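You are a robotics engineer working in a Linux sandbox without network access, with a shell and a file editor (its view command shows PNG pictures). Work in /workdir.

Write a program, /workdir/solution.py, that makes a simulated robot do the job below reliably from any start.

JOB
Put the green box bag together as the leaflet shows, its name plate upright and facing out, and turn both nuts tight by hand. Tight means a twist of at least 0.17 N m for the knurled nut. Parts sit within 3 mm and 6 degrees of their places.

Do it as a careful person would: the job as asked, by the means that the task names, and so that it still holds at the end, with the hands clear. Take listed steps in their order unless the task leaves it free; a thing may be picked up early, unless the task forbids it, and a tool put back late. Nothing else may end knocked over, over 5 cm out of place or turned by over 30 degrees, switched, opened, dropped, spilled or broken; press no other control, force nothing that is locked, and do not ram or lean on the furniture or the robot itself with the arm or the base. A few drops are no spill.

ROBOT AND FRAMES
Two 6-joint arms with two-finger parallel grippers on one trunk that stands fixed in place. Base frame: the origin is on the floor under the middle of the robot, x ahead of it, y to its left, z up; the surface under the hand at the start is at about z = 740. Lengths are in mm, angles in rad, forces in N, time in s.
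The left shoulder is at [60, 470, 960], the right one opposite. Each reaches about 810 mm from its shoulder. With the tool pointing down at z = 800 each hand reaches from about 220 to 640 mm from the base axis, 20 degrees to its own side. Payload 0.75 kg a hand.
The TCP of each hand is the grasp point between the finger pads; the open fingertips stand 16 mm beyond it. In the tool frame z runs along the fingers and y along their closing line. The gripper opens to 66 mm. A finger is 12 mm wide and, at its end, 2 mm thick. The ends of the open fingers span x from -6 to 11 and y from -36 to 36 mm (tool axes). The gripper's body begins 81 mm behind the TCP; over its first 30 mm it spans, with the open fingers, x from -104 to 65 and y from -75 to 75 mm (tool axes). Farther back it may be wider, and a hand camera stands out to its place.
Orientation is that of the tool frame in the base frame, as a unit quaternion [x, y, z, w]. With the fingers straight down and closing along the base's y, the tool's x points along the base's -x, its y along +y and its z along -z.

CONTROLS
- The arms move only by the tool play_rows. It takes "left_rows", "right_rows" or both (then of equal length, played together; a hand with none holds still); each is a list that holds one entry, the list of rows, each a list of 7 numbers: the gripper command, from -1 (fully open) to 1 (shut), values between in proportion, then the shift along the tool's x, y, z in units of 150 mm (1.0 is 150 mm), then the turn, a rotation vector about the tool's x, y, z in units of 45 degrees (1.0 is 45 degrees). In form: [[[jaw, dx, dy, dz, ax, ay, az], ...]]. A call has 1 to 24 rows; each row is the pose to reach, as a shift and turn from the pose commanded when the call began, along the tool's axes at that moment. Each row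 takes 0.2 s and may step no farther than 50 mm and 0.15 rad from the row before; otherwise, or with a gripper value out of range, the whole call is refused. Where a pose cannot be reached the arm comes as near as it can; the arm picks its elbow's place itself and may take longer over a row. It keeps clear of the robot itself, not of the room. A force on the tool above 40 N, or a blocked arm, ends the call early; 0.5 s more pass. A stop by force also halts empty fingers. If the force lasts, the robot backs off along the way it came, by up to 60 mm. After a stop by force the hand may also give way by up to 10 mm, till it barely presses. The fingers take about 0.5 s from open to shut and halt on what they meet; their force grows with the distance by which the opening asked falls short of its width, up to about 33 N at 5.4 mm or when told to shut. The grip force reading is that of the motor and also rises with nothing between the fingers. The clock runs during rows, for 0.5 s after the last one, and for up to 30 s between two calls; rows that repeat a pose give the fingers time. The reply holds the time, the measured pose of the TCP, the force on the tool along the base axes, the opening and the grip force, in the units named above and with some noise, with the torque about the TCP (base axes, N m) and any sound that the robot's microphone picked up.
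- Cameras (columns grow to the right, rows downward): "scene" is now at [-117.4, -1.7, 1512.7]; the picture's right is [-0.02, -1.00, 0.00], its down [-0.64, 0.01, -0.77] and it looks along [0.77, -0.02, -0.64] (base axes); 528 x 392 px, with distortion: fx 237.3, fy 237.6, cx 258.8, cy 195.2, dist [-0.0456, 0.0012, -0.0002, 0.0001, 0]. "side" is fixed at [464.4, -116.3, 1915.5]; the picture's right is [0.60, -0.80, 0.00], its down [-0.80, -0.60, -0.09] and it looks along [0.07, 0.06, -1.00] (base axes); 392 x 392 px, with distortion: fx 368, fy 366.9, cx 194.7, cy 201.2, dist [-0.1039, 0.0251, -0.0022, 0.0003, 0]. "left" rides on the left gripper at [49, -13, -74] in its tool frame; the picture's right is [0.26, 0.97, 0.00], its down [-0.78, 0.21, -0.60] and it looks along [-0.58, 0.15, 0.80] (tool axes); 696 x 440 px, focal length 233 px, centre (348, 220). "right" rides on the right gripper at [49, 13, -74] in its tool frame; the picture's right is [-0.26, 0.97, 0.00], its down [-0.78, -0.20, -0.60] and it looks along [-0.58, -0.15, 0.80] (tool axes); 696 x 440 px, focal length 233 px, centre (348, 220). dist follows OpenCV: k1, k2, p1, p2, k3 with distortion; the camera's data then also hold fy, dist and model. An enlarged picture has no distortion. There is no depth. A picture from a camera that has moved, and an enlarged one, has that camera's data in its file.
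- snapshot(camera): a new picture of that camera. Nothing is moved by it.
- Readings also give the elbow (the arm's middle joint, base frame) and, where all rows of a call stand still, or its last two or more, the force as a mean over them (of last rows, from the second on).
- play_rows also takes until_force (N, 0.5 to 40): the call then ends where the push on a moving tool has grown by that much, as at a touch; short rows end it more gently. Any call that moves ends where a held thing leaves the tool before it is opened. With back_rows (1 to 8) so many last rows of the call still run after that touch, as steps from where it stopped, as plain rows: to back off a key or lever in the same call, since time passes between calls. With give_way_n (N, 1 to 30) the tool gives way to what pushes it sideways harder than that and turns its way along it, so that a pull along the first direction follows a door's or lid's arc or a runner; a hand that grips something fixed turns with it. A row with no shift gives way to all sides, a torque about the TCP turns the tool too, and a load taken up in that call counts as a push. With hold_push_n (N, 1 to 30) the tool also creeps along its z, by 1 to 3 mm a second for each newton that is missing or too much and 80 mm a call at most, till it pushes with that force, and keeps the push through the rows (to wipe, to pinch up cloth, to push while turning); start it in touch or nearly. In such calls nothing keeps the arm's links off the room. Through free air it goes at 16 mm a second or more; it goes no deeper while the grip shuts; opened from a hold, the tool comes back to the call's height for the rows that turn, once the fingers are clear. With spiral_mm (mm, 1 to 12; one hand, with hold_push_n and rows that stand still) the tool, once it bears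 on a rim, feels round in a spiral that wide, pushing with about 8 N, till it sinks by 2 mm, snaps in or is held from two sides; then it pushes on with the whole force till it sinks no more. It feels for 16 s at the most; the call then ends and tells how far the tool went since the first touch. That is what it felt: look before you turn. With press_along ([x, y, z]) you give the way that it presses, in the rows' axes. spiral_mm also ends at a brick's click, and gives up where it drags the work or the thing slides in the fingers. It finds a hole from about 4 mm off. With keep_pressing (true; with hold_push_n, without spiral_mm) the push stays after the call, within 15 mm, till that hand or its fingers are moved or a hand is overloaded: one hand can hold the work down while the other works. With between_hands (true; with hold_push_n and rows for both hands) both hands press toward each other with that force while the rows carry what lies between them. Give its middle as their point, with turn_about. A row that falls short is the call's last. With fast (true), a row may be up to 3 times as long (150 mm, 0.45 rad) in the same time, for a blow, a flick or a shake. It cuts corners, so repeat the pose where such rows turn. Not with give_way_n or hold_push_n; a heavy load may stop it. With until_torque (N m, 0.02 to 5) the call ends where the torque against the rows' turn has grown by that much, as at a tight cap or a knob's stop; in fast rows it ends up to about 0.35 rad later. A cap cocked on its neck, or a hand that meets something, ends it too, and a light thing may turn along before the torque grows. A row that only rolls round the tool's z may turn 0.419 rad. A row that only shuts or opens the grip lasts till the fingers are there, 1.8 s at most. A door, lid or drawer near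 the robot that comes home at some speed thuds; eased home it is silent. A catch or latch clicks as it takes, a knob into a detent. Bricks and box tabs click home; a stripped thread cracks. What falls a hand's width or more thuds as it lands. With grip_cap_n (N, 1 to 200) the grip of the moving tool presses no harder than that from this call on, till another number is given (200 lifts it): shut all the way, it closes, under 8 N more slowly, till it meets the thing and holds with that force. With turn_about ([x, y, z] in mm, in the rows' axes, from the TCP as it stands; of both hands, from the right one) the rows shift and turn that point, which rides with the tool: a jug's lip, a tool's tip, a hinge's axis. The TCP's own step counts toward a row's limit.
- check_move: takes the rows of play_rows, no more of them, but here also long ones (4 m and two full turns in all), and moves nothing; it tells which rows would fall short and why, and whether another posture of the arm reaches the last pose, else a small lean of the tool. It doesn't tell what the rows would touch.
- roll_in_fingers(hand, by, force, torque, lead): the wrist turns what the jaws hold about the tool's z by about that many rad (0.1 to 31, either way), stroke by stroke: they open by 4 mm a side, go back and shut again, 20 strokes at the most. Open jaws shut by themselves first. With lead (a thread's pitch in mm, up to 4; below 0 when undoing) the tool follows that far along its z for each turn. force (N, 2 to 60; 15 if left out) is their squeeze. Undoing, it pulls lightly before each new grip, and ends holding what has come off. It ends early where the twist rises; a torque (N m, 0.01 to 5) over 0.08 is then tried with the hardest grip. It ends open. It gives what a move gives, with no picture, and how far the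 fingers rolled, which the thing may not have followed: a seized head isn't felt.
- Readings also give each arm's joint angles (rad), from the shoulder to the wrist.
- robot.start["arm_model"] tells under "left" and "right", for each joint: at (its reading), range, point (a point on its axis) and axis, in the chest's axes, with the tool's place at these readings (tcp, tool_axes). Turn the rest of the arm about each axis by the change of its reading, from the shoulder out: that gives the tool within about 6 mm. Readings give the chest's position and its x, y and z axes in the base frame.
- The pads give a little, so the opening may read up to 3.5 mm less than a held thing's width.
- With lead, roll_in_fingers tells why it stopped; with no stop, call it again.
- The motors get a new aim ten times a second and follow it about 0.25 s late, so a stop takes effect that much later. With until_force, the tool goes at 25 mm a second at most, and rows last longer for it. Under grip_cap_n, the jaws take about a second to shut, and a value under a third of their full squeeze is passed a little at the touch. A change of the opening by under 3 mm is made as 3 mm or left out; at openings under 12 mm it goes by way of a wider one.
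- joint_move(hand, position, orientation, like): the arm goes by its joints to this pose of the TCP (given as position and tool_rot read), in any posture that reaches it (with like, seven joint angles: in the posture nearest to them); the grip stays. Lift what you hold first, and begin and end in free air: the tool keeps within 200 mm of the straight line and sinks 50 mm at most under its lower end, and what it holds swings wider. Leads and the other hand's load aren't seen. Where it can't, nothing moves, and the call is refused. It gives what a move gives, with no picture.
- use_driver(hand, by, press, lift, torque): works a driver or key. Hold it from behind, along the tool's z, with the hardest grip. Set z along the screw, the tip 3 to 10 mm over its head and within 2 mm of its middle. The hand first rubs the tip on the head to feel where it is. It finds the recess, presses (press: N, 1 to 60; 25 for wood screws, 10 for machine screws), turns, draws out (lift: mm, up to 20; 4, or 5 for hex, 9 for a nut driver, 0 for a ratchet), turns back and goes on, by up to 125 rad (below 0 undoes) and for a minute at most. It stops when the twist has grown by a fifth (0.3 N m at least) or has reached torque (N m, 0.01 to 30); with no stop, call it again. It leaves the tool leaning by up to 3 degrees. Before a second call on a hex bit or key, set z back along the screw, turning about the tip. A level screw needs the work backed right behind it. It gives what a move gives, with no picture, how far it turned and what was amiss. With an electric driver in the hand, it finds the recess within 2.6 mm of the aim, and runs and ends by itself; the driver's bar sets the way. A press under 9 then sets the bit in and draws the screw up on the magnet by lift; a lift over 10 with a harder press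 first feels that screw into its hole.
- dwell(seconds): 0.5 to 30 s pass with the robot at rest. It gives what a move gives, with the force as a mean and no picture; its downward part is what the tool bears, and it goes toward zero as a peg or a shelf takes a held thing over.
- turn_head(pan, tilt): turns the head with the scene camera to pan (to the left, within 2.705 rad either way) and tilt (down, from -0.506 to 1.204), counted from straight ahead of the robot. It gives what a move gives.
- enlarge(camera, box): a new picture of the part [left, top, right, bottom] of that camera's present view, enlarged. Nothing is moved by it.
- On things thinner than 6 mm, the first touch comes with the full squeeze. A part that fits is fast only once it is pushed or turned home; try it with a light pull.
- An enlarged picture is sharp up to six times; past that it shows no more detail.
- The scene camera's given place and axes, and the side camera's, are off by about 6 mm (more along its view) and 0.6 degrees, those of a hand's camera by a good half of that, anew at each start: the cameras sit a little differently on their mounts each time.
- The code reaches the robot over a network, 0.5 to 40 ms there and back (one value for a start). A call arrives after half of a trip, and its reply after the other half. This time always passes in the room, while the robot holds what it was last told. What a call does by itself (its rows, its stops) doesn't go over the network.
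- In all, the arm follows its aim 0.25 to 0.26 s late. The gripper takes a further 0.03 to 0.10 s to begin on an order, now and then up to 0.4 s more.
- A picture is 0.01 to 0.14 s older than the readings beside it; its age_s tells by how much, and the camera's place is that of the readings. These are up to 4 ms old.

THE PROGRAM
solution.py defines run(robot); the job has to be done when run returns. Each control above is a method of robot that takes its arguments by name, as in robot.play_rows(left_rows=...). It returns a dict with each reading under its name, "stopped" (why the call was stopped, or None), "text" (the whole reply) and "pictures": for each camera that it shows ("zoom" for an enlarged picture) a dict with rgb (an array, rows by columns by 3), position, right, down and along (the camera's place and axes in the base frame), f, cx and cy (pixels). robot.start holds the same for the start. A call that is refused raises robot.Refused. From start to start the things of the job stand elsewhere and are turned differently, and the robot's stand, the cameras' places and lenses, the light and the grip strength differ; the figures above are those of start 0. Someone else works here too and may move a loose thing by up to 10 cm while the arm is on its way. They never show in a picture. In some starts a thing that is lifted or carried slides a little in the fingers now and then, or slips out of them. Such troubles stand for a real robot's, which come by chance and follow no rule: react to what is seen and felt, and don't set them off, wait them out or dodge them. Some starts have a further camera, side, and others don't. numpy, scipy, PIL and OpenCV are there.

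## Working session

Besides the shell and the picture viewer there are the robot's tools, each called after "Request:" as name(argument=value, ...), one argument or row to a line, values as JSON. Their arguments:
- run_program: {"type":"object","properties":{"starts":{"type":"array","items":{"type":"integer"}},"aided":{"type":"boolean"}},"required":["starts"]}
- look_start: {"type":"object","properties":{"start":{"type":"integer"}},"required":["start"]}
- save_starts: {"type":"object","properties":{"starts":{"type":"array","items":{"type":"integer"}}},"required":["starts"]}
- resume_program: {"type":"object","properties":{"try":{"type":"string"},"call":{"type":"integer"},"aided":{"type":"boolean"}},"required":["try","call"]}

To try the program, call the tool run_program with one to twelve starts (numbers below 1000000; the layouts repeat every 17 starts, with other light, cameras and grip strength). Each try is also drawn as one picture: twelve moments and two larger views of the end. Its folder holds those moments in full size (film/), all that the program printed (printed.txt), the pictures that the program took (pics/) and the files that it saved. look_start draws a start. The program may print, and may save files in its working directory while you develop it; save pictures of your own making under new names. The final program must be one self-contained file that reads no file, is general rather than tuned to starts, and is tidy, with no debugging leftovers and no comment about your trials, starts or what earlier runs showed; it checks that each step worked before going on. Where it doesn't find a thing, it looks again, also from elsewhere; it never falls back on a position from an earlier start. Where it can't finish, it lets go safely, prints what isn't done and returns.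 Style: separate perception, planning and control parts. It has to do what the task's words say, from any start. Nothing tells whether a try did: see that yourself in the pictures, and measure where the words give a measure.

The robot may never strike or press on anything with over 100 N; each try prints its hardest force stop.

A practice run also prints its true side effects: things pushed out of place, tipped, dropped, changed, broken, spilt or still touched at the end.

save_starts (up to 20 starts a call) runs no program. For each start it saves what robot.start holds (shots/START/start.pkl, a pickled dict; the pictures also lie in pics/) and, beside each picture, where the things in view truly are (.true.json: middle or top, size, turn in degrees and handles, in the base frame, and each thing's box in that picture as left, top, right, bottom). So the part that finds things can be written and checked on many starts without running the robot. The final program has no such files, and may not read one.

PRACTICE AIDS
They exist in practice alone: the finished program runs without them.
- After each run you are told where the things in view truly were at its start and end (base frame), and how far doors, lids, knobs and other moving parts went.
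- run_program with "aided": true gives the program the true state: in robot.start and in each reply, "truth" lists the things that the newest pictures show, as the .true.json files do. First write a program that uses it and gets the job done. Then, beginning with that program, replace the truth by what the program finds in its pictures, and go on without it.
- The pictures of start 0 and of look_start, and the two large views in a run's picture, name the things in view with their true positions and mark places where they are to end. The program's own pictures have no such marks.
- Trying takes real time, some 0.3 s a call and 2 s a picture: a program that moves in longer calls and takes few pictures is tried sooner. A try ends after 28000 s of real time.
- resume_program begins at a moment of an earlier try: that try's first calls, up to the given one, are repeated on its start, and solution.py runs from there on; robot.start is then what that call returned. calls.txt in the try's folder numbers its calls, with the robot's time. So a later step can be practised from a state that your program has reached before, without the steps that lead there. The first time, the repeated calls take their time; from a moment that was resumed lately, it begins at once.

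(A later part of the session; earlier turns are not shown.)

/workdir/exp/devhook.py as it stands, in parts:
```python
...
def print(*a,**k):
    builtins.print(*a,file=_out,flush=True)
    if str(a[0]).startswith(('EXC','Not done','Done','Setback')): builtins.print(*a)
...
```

Request:
resume_program(
  try="026_start5",
  call=601,
  aided=true,
)

```text
start 5: the program ran to its end; ended at 1208 s after 166 calls; force stops 0; side effects: bag handle is still touched; picture: runs/027_start5/film.png
truly, at the start (base frame, mm): bag lining middle [608.0, 251.0, 788.0], turned 93.0 degrees; divider middle [469.0, 488.0, 791.0], turned -82.0 degrees; divider middle [478.0, 421.0, 791.0], turned -82.0 degrees; mirror panel middle [488.0, 350.0, 790.0], turned -82.0 degrees; name plate middle [497.0, 282.0, 762.0], turned -82.0 degrees; bag rim middle [485.0, -254.0, 757.0], turned -107.0 degrees; bag handle middle [618.0, -158.0, 776.0], turned -79.0 degrees; leather washer middle [685.0, -225.0, 744.0], turned -77.0 degrees; leather washer middle [557.0, -4.0, 744.0], turned -163.0 degrees; knurled nut middle [481.0, 215.0, 751.0], turned 162.0 degrees; knurled nut middle [328.0, 242.0, 751.0], turned -159.0 degrees; box bag middle [466.0, 50.0, 807.0], turned -90.0 degrees; panel holder middle [483.0, 387.0, 752.0], turned -82.0 degrees
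truly, at the end (base frame, mm): bag lining middle [265.0, 14.0, 797.0], turned -90.0 degrees; divider middle [266.0, 48.0, 798.0], turned 0.0 degrees; divider middle [265.0, -20.0, 798.0], turned 0.0 degrees; mirror panel middle [266.0, 14.0, 797.0], turned -91.0 degrees; name plate middle [227.0, 15.0, 825.0], turned -90.0 degrees; bag rim middle [265.0, 14.0, 847.0], turned 90.0 degrees; bag handle middle [265.0, 14.0, 886.0], turned 90.0 degrees; leather washer middle [265.0, -81.0, 860.0], turned 68.0 degrees; leather washer middle [265.0, 109.0, 860.0], turned 89.0 degrees; knurled nut middle [481.0, 215.0, 751.0], turned 162.0 degrees; knurled nut middle [265.0, 109.0, 875.0], turned 91.0 degrees; box bag middle [261.0, 14.0, 807.0], turned -90.0 degrees; rim rest middle [484.0, -254.0, 747.0], turned -107.0 degrees; panel holder middle [481.0, 387.0, 752.0], turned -82.0 degrees
08.5, 885.1]  nut -358 washer -1 rim 91 z 864/887 856/864 850/923 844/851 748/844 739/873
    14/25/23.4 17/28/23.4 23/23/23.4 20/28/23.7 16/20/23.7 16/23/23.7 0/16/23.4 6/18/23.0 14/22/23.0 q6 -110 Mz 0.14 gap 23.0 p [263.6, 107.5, 884.6]  nut -359 washer -2 rim 91 z 863/886 855/863 849/927 843/854 748/844 739/873
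deeper x+ q6 -127 Mz 0.06 gap 22.4 p [265.5, 111.1, 883.0]  nut -359 washer -2 rim 92 z 864/887 856/864 850/924 845/851 749/845 740/874
    19/27/22.4 33/37/22.4 42/42/22.4 38/41/22.7 35/37/22.7 31/43/23.0 34/36/23.0 30/29/23.4 29/27/23.4 q6 -111 Mz 0.29 gap 23.4 p [266.6, 111.9, 883.1]  nut -359 washer -2 rim 88 z 864/887 856/864 850/924 845/851 749/845 740/874
deeper x+ weak q6 -127 Mz 0.0 gap 22.7 p [266.7, 112.3, 883.1]  nut -359 washer -2 rim 92 z 864/887 856/864 850/924 845/851 749/844 740/874
    24/24/22.7 23/29/22.7 25/24/23.0 25/21/23.4 27/21/23.4 27/23/23.7 14/11/23.7 20/16/24.0 17/11/24.0 q6 -110 Mz 0.17 gap 24.0 p [267.7, 112.8, 883.1]  nut -359 washer -2 rim 90 z 864/887 856/864 850/924 845/851 749/845 740/874
x+ q6 -127 Mz 0.12 gap 22.7 p [265.5, 113.4, 883.8]  nut -358 washer -2 rim 92 z 864/887 856/864 850/924 845/851 749/844 740/874
    21/32/22.7 31/35/22.7 43/48/22.7 47/50/22.7 40/44/23.0 44/48/23.0 35/45/23.4 31/29/23.7 27/29/23.7 q6 -111 Mz 0.27 gap 23.7 p [268.3, 115.2, 884.1]  nut -359 washer -2 rim 89 z 864/887 856/864 850/924 845/851 749/845 740/874
x- q6 -127 Mz -0.01 gap 23.0 p [263.4, 109.5, 888.2]  nut -358 washer -1 rim 92 z 864/887 856/864 850/924 845/851 749/845 740/874
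    18/19/23.0 22/33/23.0 26/34/23.4 24/25/23.4 25/35/23.4 29/37/23.4 24/36/23.7 13/22/23.7 17/24/23.7 q6 -111 Mz 0.17 gap 23.7 p [265.1, 108.9, 888.2]  nut -359 washer -2 rim 90 z 864/887 856/864 850/924 845/851 749/845 740/874
very deep q6 -127 Mz 0.05 gap 22.4 p [264.1, 107.7, 882.5]  nut -358 washer -2 rim 92 z 864/887 856/864 850/923 844/850 749/844 739/873
    24/31/22.4 34/35/22.4 37/45/22.4 33/38/22.7 35/42/22.7 33/40/23.0 32/39/23.0 26/33/23.0 26/37/23.0 q6 -111 Mz 0.26 gap 23.0 p [266.1, 108.1, 882.4]  nut -359 washer -1 rim 89 z 864/887 856/864 850/923 844/850 749/844 739/873
very deep weak q6 -127 Mz 0.03 gap 22.4 p [264.9, 108.5, 881.2]  nut -358 washer -1 rim 91 z 864/887 856/864 850/923 844/851 749/845 740/874
    23/31/22.4 21/28/22.4 23/28/22.7 21/30/22.7 17/28/23.0 21/26/23.0 17/23/23.0 6/14/22.7 8/9/22.4 q6 -110 Mz 0.08 gap 22.4 p [263.0, 107.1, 880.7]  nut -359 washer -1 rim 90 z 864/887 856/864 850/923 844/850 749/844 740/874
```

```bash
cd /workdir && tail -n +2 runs/027_start5/printed.txt | cut -c1-330
```

```text
as is q6 -127 Mz -0.03 gap 23.0 p [265.0, 110.3, 887.5]  nut -358 washer -1 rim 91 z 864/887 856/864 850/923 844/850 749/844 739/874
    23/30/23.0 29/42/23.0 27/33/23.4 29/33/23.4 28/42/23.4 27/39/23.4 29/37/23.7 21/30/23.7 24/32/23.7 q6 -111 Mz 0.24 gap 23.7 p [265.5, 110.0, 887.6]  nut -358 washer -1 rim 89 z 864/887 856/864 850/923 844/850 748/844 739/873
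weak q6 -127 Mz 0.03 gap 23.4 p [265.0, 109.9, 887.8]  nut -358 washer -1 rim 90 z 864/887 856/864 850/923 844/850 748/844 739/873
    11/16/23.4 16/17/23.4 20/26/23.4 13/21/23.7 15/18/23.7 15/18/23.7 14/21/23.7 5/-1/23.0 11/8/23.0 q6 -110 Mz 0.11 gap 23.0 p [263.4, 108.1, 887.5]  nut -359 washer -1 rim 90 z 863/886 855/863 849/925 843/849 748/844 739/873
deeper q6 -127 Mz -0.01 gap 23.0 p [264.5, 108.5, 886.0]  nut -358 washer -2 rim 91 z 862/885 853/862 846/936 840/864 748/844 738/872
    16/30/23.0 27/33/23.0 33/40/23.0 26/39/23.4 28/39/23.4 23/34/23.4 18/32/23.4 7/13/22.7 12/22/22.7 q6 -110 Mz 0.12 gap 22.7 p [263.6, 107.0, 886.0]  nut -358 washer -1 rim 90 z 862/885 852/862 846/938 840/866 748/844 737/872
deeper weak q6 -127 Mz 0.01 gap 23.4 p [265.0, 108.5, 885.1]  nut -358 washer -1 rim 91 z 864/887 856/864 850/923 844/851 748/844 739/873
    14/25/23.4 17/28/23.4 23/23/23.4 20/28/23.7 16/20/23.7 16/23/23.7 0/16/23.4 6/18/23.0 14/22/23.0 q6 -110 Mz 0.14 gap 23.0 p [263.6, 107.5, 884.6]  nut -359 washer -2 rim 91 z 863/886 855/863 849/927 843/854 748/844 739/873
deeper x+ q6 -127 Mz 0.06 gap 22.4 p [265.5, 111.1, 883.0]  nut -359 washer -2 rim 92 z 864/887 856/864 850/924 845/851 749/845 740/874
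    19/27/22.4 33/37/22.4 42/42/22.4 38/41/22.7 35/37/22.7 31/43/23.0 34/36/23.0 30/29/23.4 29/27/23.4 q6 -111 Mz 0.29 gap 23.4 p [266.6, 111.9, 883.1]  nut -359 washer -2 rim 88 z 864/887 856/864 850/924 845/851 749/845 740/874
deeper x+ weak q6 -127 Mz 0.0 gap 22.7 p [266.7, 112.3, 883.1]  nut -359 washer -2 rim 92 z 864/887 856/864 850/924 845/851 749/844 740/874
    24/24/22.7 23/29/22.7 25/24/23.0 25/21/23.4 27/21/23.4 27/23/23.7 14/11/23.7 20/16/24.0 17/11/24.0 q6 -110 Mz 0.17 gap 24.0 p [267.7, 112.8, 883.1]  nut -359 washer -2 rim 90 z 864/887 856/864 850/924 845/851 749/845 740/874
x+ q6 -127 Mz 0.12 gap 22.7 p [265.5, 113.4, 883.8]  nut -358 washer -2 rim 92 z 864/887 856/864 850/924 845/851 749/844 740/874
    21/32/22.7 31/35/22.7 43/48/22.7 47/50/22.7 40/44/23.0 44/48/23.0 35/45/23.4 31/29/23.7 27/29/23.7 q6 -111 Mz 0.27 gap 23.7 p [268.3, 115.2, 884.1]  nut -359 washer -2 rim 89 z 864/887 856/864 850/924 845/851 749/845 740/874
x- q6 -127 Mz -0.01 gap 23.0 p [263.4, 109.5, 888.2]  nut -358 washer -1 rim 92 z 864/887 856/864 850/924 845/851 749/845 740/874
    18/19/23.0 22/33/23.0 26/34/23.4 24/25/23.4 25/35/23.4 29/37/23.4 24/36/23.7 13/22/23.7 17/24/23.7 q6 -111 Mz 0.17 gap 23.7 p [265.1, 108.9, 888.2]  nut -359 washer -2 rim 90 z 864/887 856/864 850/924 845/851 749/845 740/874
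very deep q6 -127 Mz 0.05 gap 22.4 p [264.1, 107.7, 882.5]  nut -358 washer -2 rim 92 z 864/887 856/864 850/923 844/850 749/844 739/873
    24/31/22.4 34/35/22.4 37/45/22.4 33/38/22.7 35/42/22.7 33/40/23.0 32/39/23.0 26/33/23.0 26/37/23.0 q6 -111 Mz 0.26 gap 23.0 p [266.1, 108.1, 882.4]  nut -359 washer -1 rim 89 z 864/887 856/864 850/923 844/850 749/844 739/873
very deep weak q6 -127 Mz 0.03 gap 22.4 p [264.9, 108.5, 881.2]  nut -358 washer -1 rim 91 z 864/887 856/864 850/923 844/851 749/845 740/874
    23/31/22.4 21/28/22.4 23/28/22.7 21/30/22.7 17/28/23.0 21/26/23.0 17/23/23.0 6/14/22.7 8/9/22.4 q6 -110 Mz 0.08 gap 22.4 p [263.0, 107.1, 880.7]  nut -359 washer -1 rim 90 z 864/887 856/864 850/923 844/850 749/844 740/874
```

```bash
cd /workdir
cat > solution.py <<'EOF'
def run(robot):
    r=robot.play_rows(left_rows=[[[1,0,0,0,0,0,0]]*8],right_rows=[[[1,0,0,0,0,0,0]]*8])
    print('GRIP',r['left_grip_force'],r['right_grip_force'])
EOF
```

```text
(no output)
```

Request:
run_program(
  starts=[1,3,4,6,7,9,10,11,12,15,17,18],
)

```text
start 1: the program ran to its end; ended at 3 s after 1 calls; force stops 0; side effects: none; picture: runs/028_start1/film.png
truly, at the start (base frame, mm): bag lining middle [583.0, 114.0, 788.0], turned -83.0 degrees; divider middle [475.0, 372.0, 791.0], turned -100.0 degrees; divider middle [462.0, 305.0, 791.0], turned -100.0 degrees; mirror panel middle [449.0, 234.0, 790.0], turned -100.0 degrees; name plate middle [437.0, 167.0, 762.0], turned -100.0 degrees; bag rim middle [448.0, -338.0, 757.0], turned -90.0 degrees; bag handle middle [596.0, -385.0, 776.0], turned -54.0 degrees; leather washer middle [280.0, -220.0, 744.0], turned -94.0 degrees; leather washer middle [655.0, -176.0, 744.0], turned -83.0 degrees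; knurled nut middle [329.0, 106.0, 751.0], turned -43.0 degrees; knurled nut middle [254.0, 134.0, 751.0], turned 4.0 degrees; box bag middle [466.0, -50.0, 807.0], turned -90.0 degrees; panel holder middle [456.0, 272.0, 752.0], turned -100.0 degrees; rim rest middle [448.0, -338.0, 747.0], turned -90.0 degrees
truly, at the end (base frame, mm): bag lining middle [583.0, 114.0, 788.0], turned -83.0 degrees; divider middle [475.0, 372.0, 791.0], turned -100.0 degrees; divider middle [462.0, 305.0, 791.0], turned -100.0 degrees; mirror panel middle [449.0, 234.0, 790.0], turned -100.0 degrees; name plate middle [437.0, 167.0, 762.0], turned -100.0 degrees; bag rim middle [448.0, -338.0, 757.0], turned -90.0 degrees; bag handle middle [596.0, -385.0, 776.0], turned -54.0 degrees; leather washer middle [280.0, -220.0, 744.0], turned -94.0 degrees; leather washer middle [655.0, -176.0, 744.0], turned -83.0 degrees; knurled nut middle [329.0, 106.0, 751.0], turned -43.0 degrees; knurled nut middle [254.0, 134.0, 751.0], turned 4.0 degrees; box bag middle [466.0, -50.0, 807.0], turned -90.0 degrees; panel holder middle [456.0, 272.0, 752.0], turned -100.0 degrees; rim rest middle [448.0, -338.0, 747.0], turned -90.0 degrees
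GRIP 26.1 25.9

start 3: the program ran to its end; ended at 3 s after 1 calls; force stops 0; side effects: none; picture: runs/028_start3/film.png
truly, at the start (base frame, mm): bag lining middle [599.0, 172.0, 788.0], turned 144.0 degrees; divider middle [393.0, 278.0, 791.0], turned -83.0 degrees; divider middle [401.0, 211.0, 791.0], turned -83.0 degrees; mirror panel middle [410.0, 140.0, 790.0], turned -83.0 degrees; name plate middle [419.0, 72.0, 762.0], turned -83.0 degrees; bag rim middle [416.0, -352.0, 757.0], turned -104.0 degrees; bag handle middle [563.0, -286.0, 776.0], turned -86.0 degrees; leather washer middle [622.0, -232.0, 744.0], turned 41.0 degrees; leather washer middle [319.0, -195.0, 744.0], turned 73.0 degrees; knurled nut middle [263.0, -13.0, 751.0], turned 49.0 degrees; knurled nut middle [317.0, 200.0, 751.0], turned 123.0 degrees; box bag middle [466.0, -100.0, 807.0], turned -90.0 degrees; panel holder middle [406.0, 177.0, 752.0], turned -83.0 degrees; rim rest middle [416.0, -352.0, 747.0], turned -104.0 degrees
truly, at the end (base frame, mm): bag lining middle [599.0, 172.0, 788.0], turned 144.0 degrees; divider middle [393.0, 278.0, 791.0], turned -83.0 degrees; divider middle [401.0, 211.0, 791.0], turned -83.0 degrees; mirror panel middle [410.0, 140.0, 790.0], turned -83.0 degrees; name plate middle [419.0, 72.0, 762.0], turned -83.0 degrees; bag rim middle [416.0, -352.0, 757.0], turned -104.0 degrees; bag handle middle [563.0, -286.0, 776.0], turned -86.0 degrees; leather washer middle [622.0, -232.0, 744.0], turned 41.0 degrees; leather washer middle [319.0, -195.0, 744.0], turned 73.0 degrees; knurled nut middle [263.0, -13.0, 751.0], turned 49.0 degrees; knurled nut middle [317.0, 200.0, 751.0], turned 123.0 degrees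; box bag middle [466.0, -100.0, 807.0], turned -90.0 degrees; panel holder middle [406.0, 177.0, 752.0], turned -83.0 degrees; rim rest middle [416.0, -352.0, 747.0], turned -104.0 degrees
GRIP 14.9 14.7

start 4: the program ran to its end; ended at 3 s after 1 calls; force stops 0; side effects: none; picture: runs/028_start4/film.png
truly, at the start (base frame, mm): bag lining middle [594.0, 210.0, 788.0], turned 16.0 degrees; divider middle [466.0, 395.0, 791.0], turned -98.0 degrees; divider middle [457.0, 327.0, 791.0], turned -98.0 degrees; mirror panel middle [447.0, 256.0, 790.0], turned -98.0 degrees; name plate middle [437.0, 189.0, 762.0], turned -98.0 degrees; bag rim middle [566.0, -291.0, 757.0], turned -75.0 degrees; bag handle middle [701.0, -203.0, 776.0], turned 84.0 degrees; leather washer middle [565.0, 55.0, 744.0], turned -76.0 degrees; leather washer middle [548.0, -98.0, 744.0], turned 128.0 degrees; knurled nut middle [261.0, 43.0, 751.0], turned 165.0 degrees; knurled nut middle [263.0, 230.0, 751.0], turned 172.0 degrees; panel holder middle [452.0, 294.0, 752.0], turned -98.0 degrees; box bag middle [466.0, 0.0, 807.0], turned -90.0 degrees
truly, at the end (base frame, mm): bag lining middle [594.0, 210.0, 788.0], turned 16.0 degrees; divider middle [466.0, 395.0, 791.0], turned -98.0 degrees; divider middle [457.0, 327.0, 791.0], turned -98.0 degrees; mirror panel middle [447.0, 256.0, 790.0], turned -98.0 degrees; name plate middle [437.0, 189.0, 762.0], turned -98.0 degrees; bag rim middle [566.0, -291.0, 757.0], turned -75.0 degrees; bag handle middle [701.0, -203.0, 776.0], turned 84.0 degrees; leather washer middle [565.0, 55.0, 744.0], turned -76.0 degrees; leather washer middle [548.0, -98.0, 744.0], turned 128.0 degrees; knurled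 nut middle [261.0, 43.0, 751.0], turned 165.0 degrees; knurled nut middle [263.0, 230.0, 751.0], turned 172.0 degrees; panel holder middle [452.0, 294.0, 752.0], turned -98.0 degrees; box bag middle [466.0, 0.0, 807.0], turned -90.0 degrees
GRIP 25.6 26.3

start 6: the program ran to its end; ended at 3 s after 1 calls; force stops 0; side effects: none; picture: runs/028_start6/film.png
truly, at the start (base frame, mm): bag lining middle [600.0, 43.0, 788.0], turned -101.0 degrees; divider middle [550.0, 381.0, 791.0], turned -101.0 degrees; divider middle [537.0, 314.0, 791.0], turned -101.0 degrees; mirror panel middle [524.0, 243.0, 790.0], turned -101.0 degrees; name plate middle [512.0, 176.0, 762.0], turned -101.0 degrees; bag rim middle [526.0, -354.0, 757.0], turned -86.0 degrees; bag handle middle [286.0, -89.0, 776.0], turned -87.0 degrees; leather washer middle [642.0, -166.0, 744.0], turned 48.0 degrees; leather washer middle [379.0, -247.0, 744.0], turned 67.0 degrees; knurled nut middle [380.0, -74.0, 751.0], turned 72.0 degrees; knurled nut middle [365.0, 197.0, 751.0], turned -173.0 degrees; box bag middle [466.0, -50.0, 807.0], turned -90.0 degrees; panel holder middle [531.0, 281.0, 752.0], turned -101.0 degrees
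truly, at the end (base frame, mm): bag lining middle [600.0, 43.0, 788.0], turned -101.0 degrees; divider middle [550.0, 381.0, 791.0], turned -101.0 degrees; divider middle [537.0, 314.0, 791.0], turned -101.0 degrees; mirror panel middle [524.0, 243.0, 790.0], turned -101.0 degrees; name plate middle [512.0, 176.0, 762.0], turned -101.0 degrees; bag rim middle [526.0, -354.0, 757.0], turned -86.0 degrees; bag handle middle [286.0, -89.0, 776.0], turned -87.0 degrees; leather washer middle [642.0, -166.0, 744.0], turned 48.0 degrees; leather washer middle [379.0, -247.0, 744.0], turned 67.0 degrees; knurled nut middle [380.0, -74.0, 751.0], turned 72.0 degrees; knurled nut middle [365.0, 197.0, 751.0], turned -173.0 degrees; box bag middle [466.0, -50.0, 807.0], turned -90.0 degrees; panel holder middle [531.0, 281.0, 752.0], turned -101.0 degrees
GRIP 25.8 25.6

start 7: the program ran to its end; ended at 3 s after 1 calls; force stops 0; side effects: none; picture: runs/028_start7/film.png
truly, at the start (base frame, mm): bag lining middle [291.0, 301.0, 788.0], turned 169.0 degrees; divider middle [571.0, 272.0, 791.0], turned -99.0 degrees; divider middle [560.0, 205.0, 791.0], turned -99.0 degrees; mirror panel middle [549.0, 134.0, 790.0], turned -99.0 degrees; name plate middle [539.0, 67.0, 762.0], turned -99.0 degrees; bag rim middle [373.0, -364.0, 757.0], turned -88.0 degrees; bag handle middle [684.0, -414.0, 776.0], turned 132.0 degrees; leather washer middle [646.0, -161.0, 744.0], turned 144.0 degrees; leather washer middle [544.0, -190.0, 744.0], turned -69.0 degrees; knurled nut middle [331.0, -49.0, 751.0], turned 102.0 degrees; knurled nut middle [445.0, 186.0, 751.0], turned 162.0 degrees; box bag middle [466.0, -100.0, 807.0], turned -90.0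 degrees; panel holder middle [555.0, 171.0, 752.0], turned -99.0 degrees; rim rest middle [373.0, -364.0, 747.0], turned -88.0 degrees
truly, at the end (base frame, mm): bag lining middle [291.0, 301.0, 788.0], turned 169.0 degrees; divider middle [571.0, 272.0, 791.0], turned -99.0 degrees; divider middle [560.0, 205.0, 791.0], turned -99.0 degrees; mirror panel middle [549.0, 134.0, 790.0], turned -99.0 degrees; name plate middle [539.0, 67.0, 762.0], turned -99.0 degrees; bag rim middle [373.0, -364.0, 757.0], turned -88.0 degrees; bag handle middle [684.0, -414.0, 776.0], turned 132.0 degrees; leather washer middle [646.0, -161.0, 744.0], turned 144.0 degrees; leather washer middle [544.0, -190.0, 744.0], turned -69.0 degrees; knurled nut middle [331.0, -49.0, 751.0], turned 102.0 degrees; knurled nut middle [445.0, 186.0, 751.0], turned 162.0 degrees; box bag middle [466.0, -100.0, 807.0], turned -90.0 degrees; panel holder middle [555.0, 171.0, 752.0], turned -99.0 degrees; rim rest middle [373.0, -364.0, 747.0], turned -88.0 degrees
GRIP 25.8 25.3

start 9: the program ran to its end; ended at 3 s after 1 calls; force stops 0; side effects: none; picture: runs/028_start9/film.png
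truly, at the start (base frame, mm): bag lining middle [583.0, 89.0, 788.0], turned 88.0 degrees; divider middle [485.0, 336.0, 791.0], turned -86.0 degrees; divider middle [490.0, 268.0, 791.0], turned -86.0 degrees; mirror panel middle [495.0, 196.0, 790.0], turned -86.0 degrees; name plate middle [500.0, 128.0, 762.0], turned -86.0 degrees; bag rim middle [410.0, -346.0, 757.0], turned -98.0 degrees; bag handle middle [644.0, -423.0, 776.0], turned -163.0 degrees; leather washer middle [633.0, -89.0, 744.0], turned -86.0 degrees; leather washer middle [390.0, -173.0, 744.0], turned 104.0 degrees; knurled nut middle [333.0, 175.0, 751.0], turned 145.0 degrees; knurled nut middle [419.0, 167.0, 751.0], turned 116.0 degrees; box bag middle [466.0, -100.0, 807.0], turned -90.0 degrees; rim rest middle [410.0, -346.0, 747.0], turned -98.0 degrees; panel holder middle [492.0, 234.0, 752.0], turned -86.0 degrees
truly, at the end (base frame, mm): bag lining middle [583.0, 89.0, 788.0], turned 88.0 degrees; divider middle [485.0, 336.0, 791.0], turned -86.0 degrees; divider middle [490.0, 268.0, 791.0], turned -86.0 degrees; mirror panel middle [495.0, 196.0, 790.0], turned -86.0 degrees; name plate middle [500.0, 128.0, 762.0], turned -86.0 degrees; bag rim middle [410.0, -346.0, 757.0], turned -98.0 degrees; bag handle middle [644.0, -423.0, 776.0], turned -163.0 degrees; leather washer middle [633.0, -89.0, 744.0], turned -86.0 degrees; leather washer middle [390.0, -173.0, 744.0], turned 104.0 degrees; knurled nut middle [333.0, 175.0, 751.0], turned 145.0 degrees; knurled nut middle [419.0, 167.0, 751.0], turned 116.0 degrees; box bag middle [466.0, -100.0, 807.0], turned -90.0 degrees; panel holder middle [492.0, 234.0, 752.0], turned -86.0 degrees; rim rest middle [410.0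, -346.0, 747.0], turned -98.0 degrees
GRIP 17.9 17.9

start 10: the program ran to its end; ended at 3 s after 1 calls; force stops 0; side effects: none; picture: runs/028_start10/film.png
truly, at the start (base frame, mm): bag lining middle [644.0, 156.0, 788.0], turned -78.0 degrees; divider middle [536.0, 371.0, 791.0], turned -104.0 degrees; divider middle [519.0, 306.0, 791.0], turned -104.0 degrees; mirror panel middle [501.0, 236.0, 790.0], turned -104.0 degrees; name plate middle [484.0, 170.0, 762.0], turned -104.0 degrees; bag rim middle [518.0, -327.0, 757.0], turned -98.0 degrees; bag handle middle [679.0, -149.0, 776.0], turned -104.0 degrees; leather washer middle [319.0, -112.0, 744.0], turned -81.0 degrees; leather washer middle [390.0, -217.0, 744.0], turned 101.0 degrees; knurled nut middle [397.0, 160.0, 751.0], turned -116.0 degrees; knurled nut middle [281.0, 201.0, 751.0], turned 102.0 degrees; box bag middle [516.0, -50.0, 807.0], turned -90.0 degrees; panel holder middle [511.0, 273.0, 752.0], turned -104.0 degrees
truly, at the end (base frame, mm): bag lining middle [644.0, 156.0, 788.0], turned -78.0 degrees; divider middle [536.0, 371.0, 791.0], turned -104.0 degrees; divider middle [519.0, 306.0, 791.0], turned -104.0 degrees; mirror panel middle [501.0, 236.0, 790.0], turned -104.0 degrees; name plate middle [484.0, 170.0, 762.0], turned -104.0 degrees; bag rim middle [518.0, -327.0, 757.0], turned -98.0 degrees; bag handle middle [679.0, -149.0, 776.0], turned -104.0 degrees; leather washer middle [319.0, -112.0, 744.0], turned -81.0 degrees; leather washer middle [390.0, -217.0, 744.0], turned 101.0 degrees; knurled nut middle [397.0, 160.0, 751.0], turned -116.0 degrees; knurled nut middle [281.0, 201.0, 751.0], turned 102.0 degrees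; box bag middle [516.0, -50.0, 807.0], turned -90.0 degrees; panel holder middle [511.0, 273.0, 752.0], turned -104.0 degrees
GRIP 16.0 15.9

start 11: the program ran to its end; ended at 3 s after 1 calls; force stops 0; side effects: none; picture: runs/028_start11/film.png
truly, at the start (base frame, mm): bag lining middle [684.0, 226.0, 788.0], turned -148.0 degrees; divider middle [513.0, 377.0, 791.0], turned -82.0 degrees; divider middle [522.0, 309.0, 791.0], turned -82.0 degrees; mirror panel middle [531.0, 238.0, 790.0], turned -82.0 degrees; name plate middle [540.0, 170.0, 762.0], turned -82.0 degrees; bag rim middle [540.0, -338.0, 757.0], turned -96.0 degrees; bag handle middle [710.0, -345.0, 776.0], turned -108.0 degrees; leather washer middle [655.0, -116.0, 744.0], turned 101.0 degrees; leather washer middle [288.0, -291.0, 744.0], turned -151.0 degrees; knurled nut middle [332.0, 84.0, 751.0], turned 61.0 degrees; knurled nut middle [324.0, 281.0, 751.0], turned 122.0 degrees; panel holder middle [527.0, 276.0, 752.0], turned -82.0 degrees; box bag middle [516.0, -50.0, 807.0], turned -90.0 degrees; rim rest middle [540.0, -338.0, 747.0], turned -96.0 degrees
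truly, at the end (base frame, mm): bag lining middle [684.0, 226.0, 788.0], turned -148.0 degrees; divider middle [513.0, 377.0, 791.0], turned -82.0 degrees; divider middle [522.0, 309.0, 791.0], turned -82.0 degrees; mirror panel middle [531.0, 238.0, 790.0], turned -82.0 degrees; name plate middle [540.0, 170.0, 762.0], turned -82.0 degrees; bag rim middle [540.0, -338.0, 757.0], turned -96.0 degrees; bag handle middle [710.0, -345.0, 776.0], turned -108.0 degrees; leather washer middle [655.0, -116.0, 744.0], turned 101.0 degrees; leather washer middle [288.0, -291.0, 744.0], turned -151.0 degrees; knurled nut middle [332.0, 84.0, 751.0], turned 61.0 degrees; knurled nut middle [324.0, 281.0, 751.0], turned 122.0 degrees; panel holder middle [527.0, 276.0, 752.0], turned -82.0 degrees; box bag middle [516.0, -50.0, 807.0], turned -90.0 degrees; rim rest middle [540.0, -338.0, 747.0], turned -96.0 degrees
GRIP 23.2 26.0

start 12: the program ran to its end; ended at 3 s after 1 calls; force stops 0; side effects: none; picture: runs/028_start12/film.png
truly, at the start (base frame, mm): bag lining middle [593.0, 220.0, 788.0], turned 95.0 degrees; divider middle [442.0, 419.0, 791.0], turned -75.0 degrees; divider middle [459.0, 353.0, 791.0], turned -75.0 degrees; mirror panel middle [478.0, 283.0, 790.0], turned -75.0 degrees; name plate middle [495.0, 218.0, 762.0], turned -75.0 degrees; bag rim middle [459.0, -259.0, 757.0], turned -72.0 degrees; bag handle middle [641.0, -137.0, 776.0], turned -86.0 degrees; leather washer middle [294.0, -25.0, 744.0], turned -69.0 degrees; leather washer middle [621.0, 94.0, 744.0], turned -77.0 degrees; knurled nut middle [376.0, 138.0, 751.0], turned -100.0 degrees; knurled nut middle [374.0, 199.0, 751.0], turned -119.0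 degrees; box bag middle [466.0, 50.0, 807.0], turned -90.0 degrees; rim rest middle [459.0, -259.0, 747.0], turned -72.0 degrees; panel holder middle [468.0, 320.0, 752.0], turned -75.0 degrees
truly, at the end (base frame, mm): bag lining middle [593.0, 220.0, 788.0], turned 95.0 degrees; divider middle [442.0, 419.0, 791.0], turned -75.0 degrees; divider middle [459.0, 353.0, 791.0], turned -75.0 degrees; mirror panel middle [478.0, 283.0, 790.0], turned -75.0 degrees; name plate middle [495.0, 218.0, 762.0], turned -75.0 degrees; bag rim middle [459.0, -259.0, 757.0], turned -72.0 degrees; bag handle middle [641.0, -137.0, 776.0], turned -86.0 degrees; leather washer middle [294.0, -25.0, 744.0], turned -69.0 degrees; leather washer middle [621.0, 94.0, 744.0], turned -77.0 degrees; knurled nut middle [376.0, 138.0, 751.0], turned -100.0 degrees; knurled nut middle [374.0, 199.0, 751.0], turned -119.0 degrees; box bag middle [466.0, 50.0, 807.0], turned -90.0 degrees; rim rest middle [459.0, -259.0, 747.0], turned -72.0 degrees; panel holder middle [468.0, 320.0, 752.0], turned -75.0 degrees
GRIP 18.6 20.0

start 15: the program ran to its end; ended at 3 s after 1 calls; force stops 0; side effects: none; picture: runs/028_start15/film.png
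truly, at the start (base frame, mm): bag lining middle [662.0, 196.0, 788.0], turned -114.0 degrees; divider middle [522.0, 273.0, 791.0], turned -89.0 degrees; divider middle [523.0, 205.0, 791.0], turned -89.0 degrees; mirror panel middle [524.0, 133.0, 790.0], turned -89.0 degrees; name plate middle [525.0, 65.0, 762.0], turned -89.0 degrees; bag rim middle [527.0, -430.0, 757.0], turned -101.0 degrees; bag handle middle [719.0, -292.0, 776.0], turned 95.0 degrees; leather washer middle [415.0, -333.0, 744.0], turned 83.0 degrees; leather washer middle [622.0, -272.0, 744.0], turned 6.0 degrees; knurled nut middle [384.0, 9.0, 751.0], turned -146.0 degrees; knurled nut middle [447.0, 30.0, 751.0], turned 64.0 degrees; panel holder middle [523.0, 171.0, 752.0], turned -89.0 degrees; box bag middle [516.0, -150.0, 807.0], turned -90.0 degrees
truly, at the end (base frame, mm): bag lining middle [662.0, 196.0, 788.0], turned -114.0 degrees; divider middle [522.0, 273.0, 791.0], turned -89.0 degrees; divider middle [523.0, 205.0, 791.0], turned -89.0 degrees; mirror panel middle [524.0, 133.0, 790.0], turned -89.0 degrees; name plate middle [525.0, 65.0, 762.0], turned -89.0 degrees; bag rim middle [527.0, -430.0, 757.0], turned -101.0 degrees; bag handle middle [719.0, -292.0, 776.0], turned 95.0 degrees; leather washer middle [415.0, -333.0, 744.0], turned 83.0 degrees; leather washer middle [622.0, -272.0, 744.0], turned 6.0 degrees; knurled nut middle [384.0, 9.0, 751.0], turned -146.0 degrees; knurled nut middle [447.0, 30.0, 751.0], turned 64.0 degrees; panel holder middle [523.0, 171.0, 752.0], turned -89.0 degrees; box bag middle [516.0, -150.0, 807.0], turned -90.0 degrees
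GRIP 25.1 25.6

start 17: the program ran to its end; ended at 3 s after 1 calls; force stops 0; side effects: none; picture: runs/028_start17/film.png
truly, at the start (base frame, mm): bag lining middle [601.0, 64.0, 788.0], turned 71.0 degrees; divider middle [478.0, 378.0, 791.0], turned -86.0 degrees; divider middle [483.0, 311.0, 791.0], turned -86.0 degrees; mirror panel middle [489.0, 239.0, 790.0], turned -86.0 degrees; name plate middle [494.0, 171.0, 762.0], turned -86.0 degrees; bag rim middle [503.0, -300.0, 757.0], turned -75.0 degrees; bag handle middle [678.0, -349.0, 776.0], turned 79.0 degrees; leather washer middle [564.0, -83.0, 744.0], turned -166.0 degrees; leather washer middle [387.0, -253.0, 744.0], turned 99.0 degrees; knurled nut middle [414.0, 168.0, 751.0], turned 87.0 degrees; knurled nut middle [387.0, 238.0, 751.0], turned 168.0 degrees; panel holder middle [486.0, 277.0, 752.0], turned -86.0 degrees; box bag middle [466.0, -50.0, 807.0], turned -90.0 degrees; rim rest middle [503.0, -300.0, 747.0], turned -75.0 degrees
truly, at the end (base frame, mm): bag lining middle [601.0, 64.0, 788.0], turned 71.0 degrees; divider middle [478.0, 378.0, 791.0], turned -86.0 degrees; divider middle [483.0, 311.0, 791.0], turned -86.0 degrees; mirror panel middle [489.0, 239.0, 790.0], turned -86.0 degrees; name plate middle [494.0, 171.0, 762.0], turned -86.0 degrees; bag rim middle [503.0, -300.0, 757.0], turned -75.0 degrees; bag handle middle [678.0, -349.0, 776.0], turned 79.0 degrees; leather washer middle [564.0, -83.0, 744.0], turned -166.0 degrees; leather washer middle [387.0, -253.0, 744.0], turned 99.0 degrees; knurled nut middle [414.0, 168.0, 751.0], turned 87.0 degrees; knurled nut middle [387.0, 238.0, 751.0], turned 168.0 degrees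; panel holder middle [486.0, 277.0, 752.0], turned -86.0 degrees; box bag middle [466.0, -50.0, 807.0], turned -90.0 degrees; rim rest middle [503.0, -300.0, 747.0], turned -75.0 degrees
GRIP 25.6 25.5

start 18: the program ran to its end; ended at 3 s after 1 calls; force stops 0; side effects: none; picture: runs/028_start18/film.png
truly, at the start (base frame, mm): bag lining middle [583.0, 115.0, 788.0], turned -83.0 degrees; divider middle [475.0, 372.0, 791.0], turned -100.0 degrees; divider middle [462.0, 305.0, 791.0], turned -100.0 degrees; mirror panel middle [449.0, 234.0, 790.0], turned -100.0 degrees; name plate middle [437.0, 167.0, 762.0], turned -100.0 degrees; bag rim middle [448.0, -338.0, 757.0], turned -90.0 degrees; bag handle middle [596.0, -384.0, 776.0], turned -54.0 degrees; leather washer middle [280.0, -220.0, 744.0], turned -94.0 degrees; leather washer middle [655.0, -175.0, 744.0], turned -83.0 degrees; knurled nut middle [329.0, 106.0, 751.0], turned -43.0 degrees; knurled nut middle [254.0, 134.0, 751.0], turned 4.0 degrees; box bag middle [466.0, -50.0, 807.0], turned -90.0 degrees; rim rest middle [448.0, -338.0, 747.0], turned -90.0 degrees; panel holder middle [456.0, 272.0, 752.0], turned -100.0 degrees
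truly, at the end (base frame, mm): bag lining middle [583.0, 115.0, 788.0], turned -83.0 degrees; divider middle [475.0, 372.0, 791.0], turned -100.0 degrees; divider middle [462.0, 305.0, 791.0], turned -100.0 degrees; mirror panel middle [449.0, 234.0, 790.0], turned -100.0 degrees; name plate middle [437.0, 167.0, 762.0], turned -100.0 degrees; bag rim middle [448.0, -338.0, 757.0], turned -90.0 degrees; bag handle middle [596.0, -384.0, 776.0], turned -54.0 degrees; leather washer middle [280.0, -220.0, 744.0], turned -94.0 degrees; leather washer middle [655.0, -175.0, 744.0], turned -83.0 degrees; knurled nut middle [329.0, 106.0, 751.0], turned -43.0 degrees; knurled nut middle [254.0, 134.0, 751.0], turned 4.0 degrees; box bag middle [466.0, -50.0, 807.0], turned -90.0 degrees; rim rest middle [448.0, -338.0, 747.0], turned -90.0 degrees; panel holder middle [456.0, 272.0, 752.0], turned -100.0 degrees
GRIP 25.5 25.9
```

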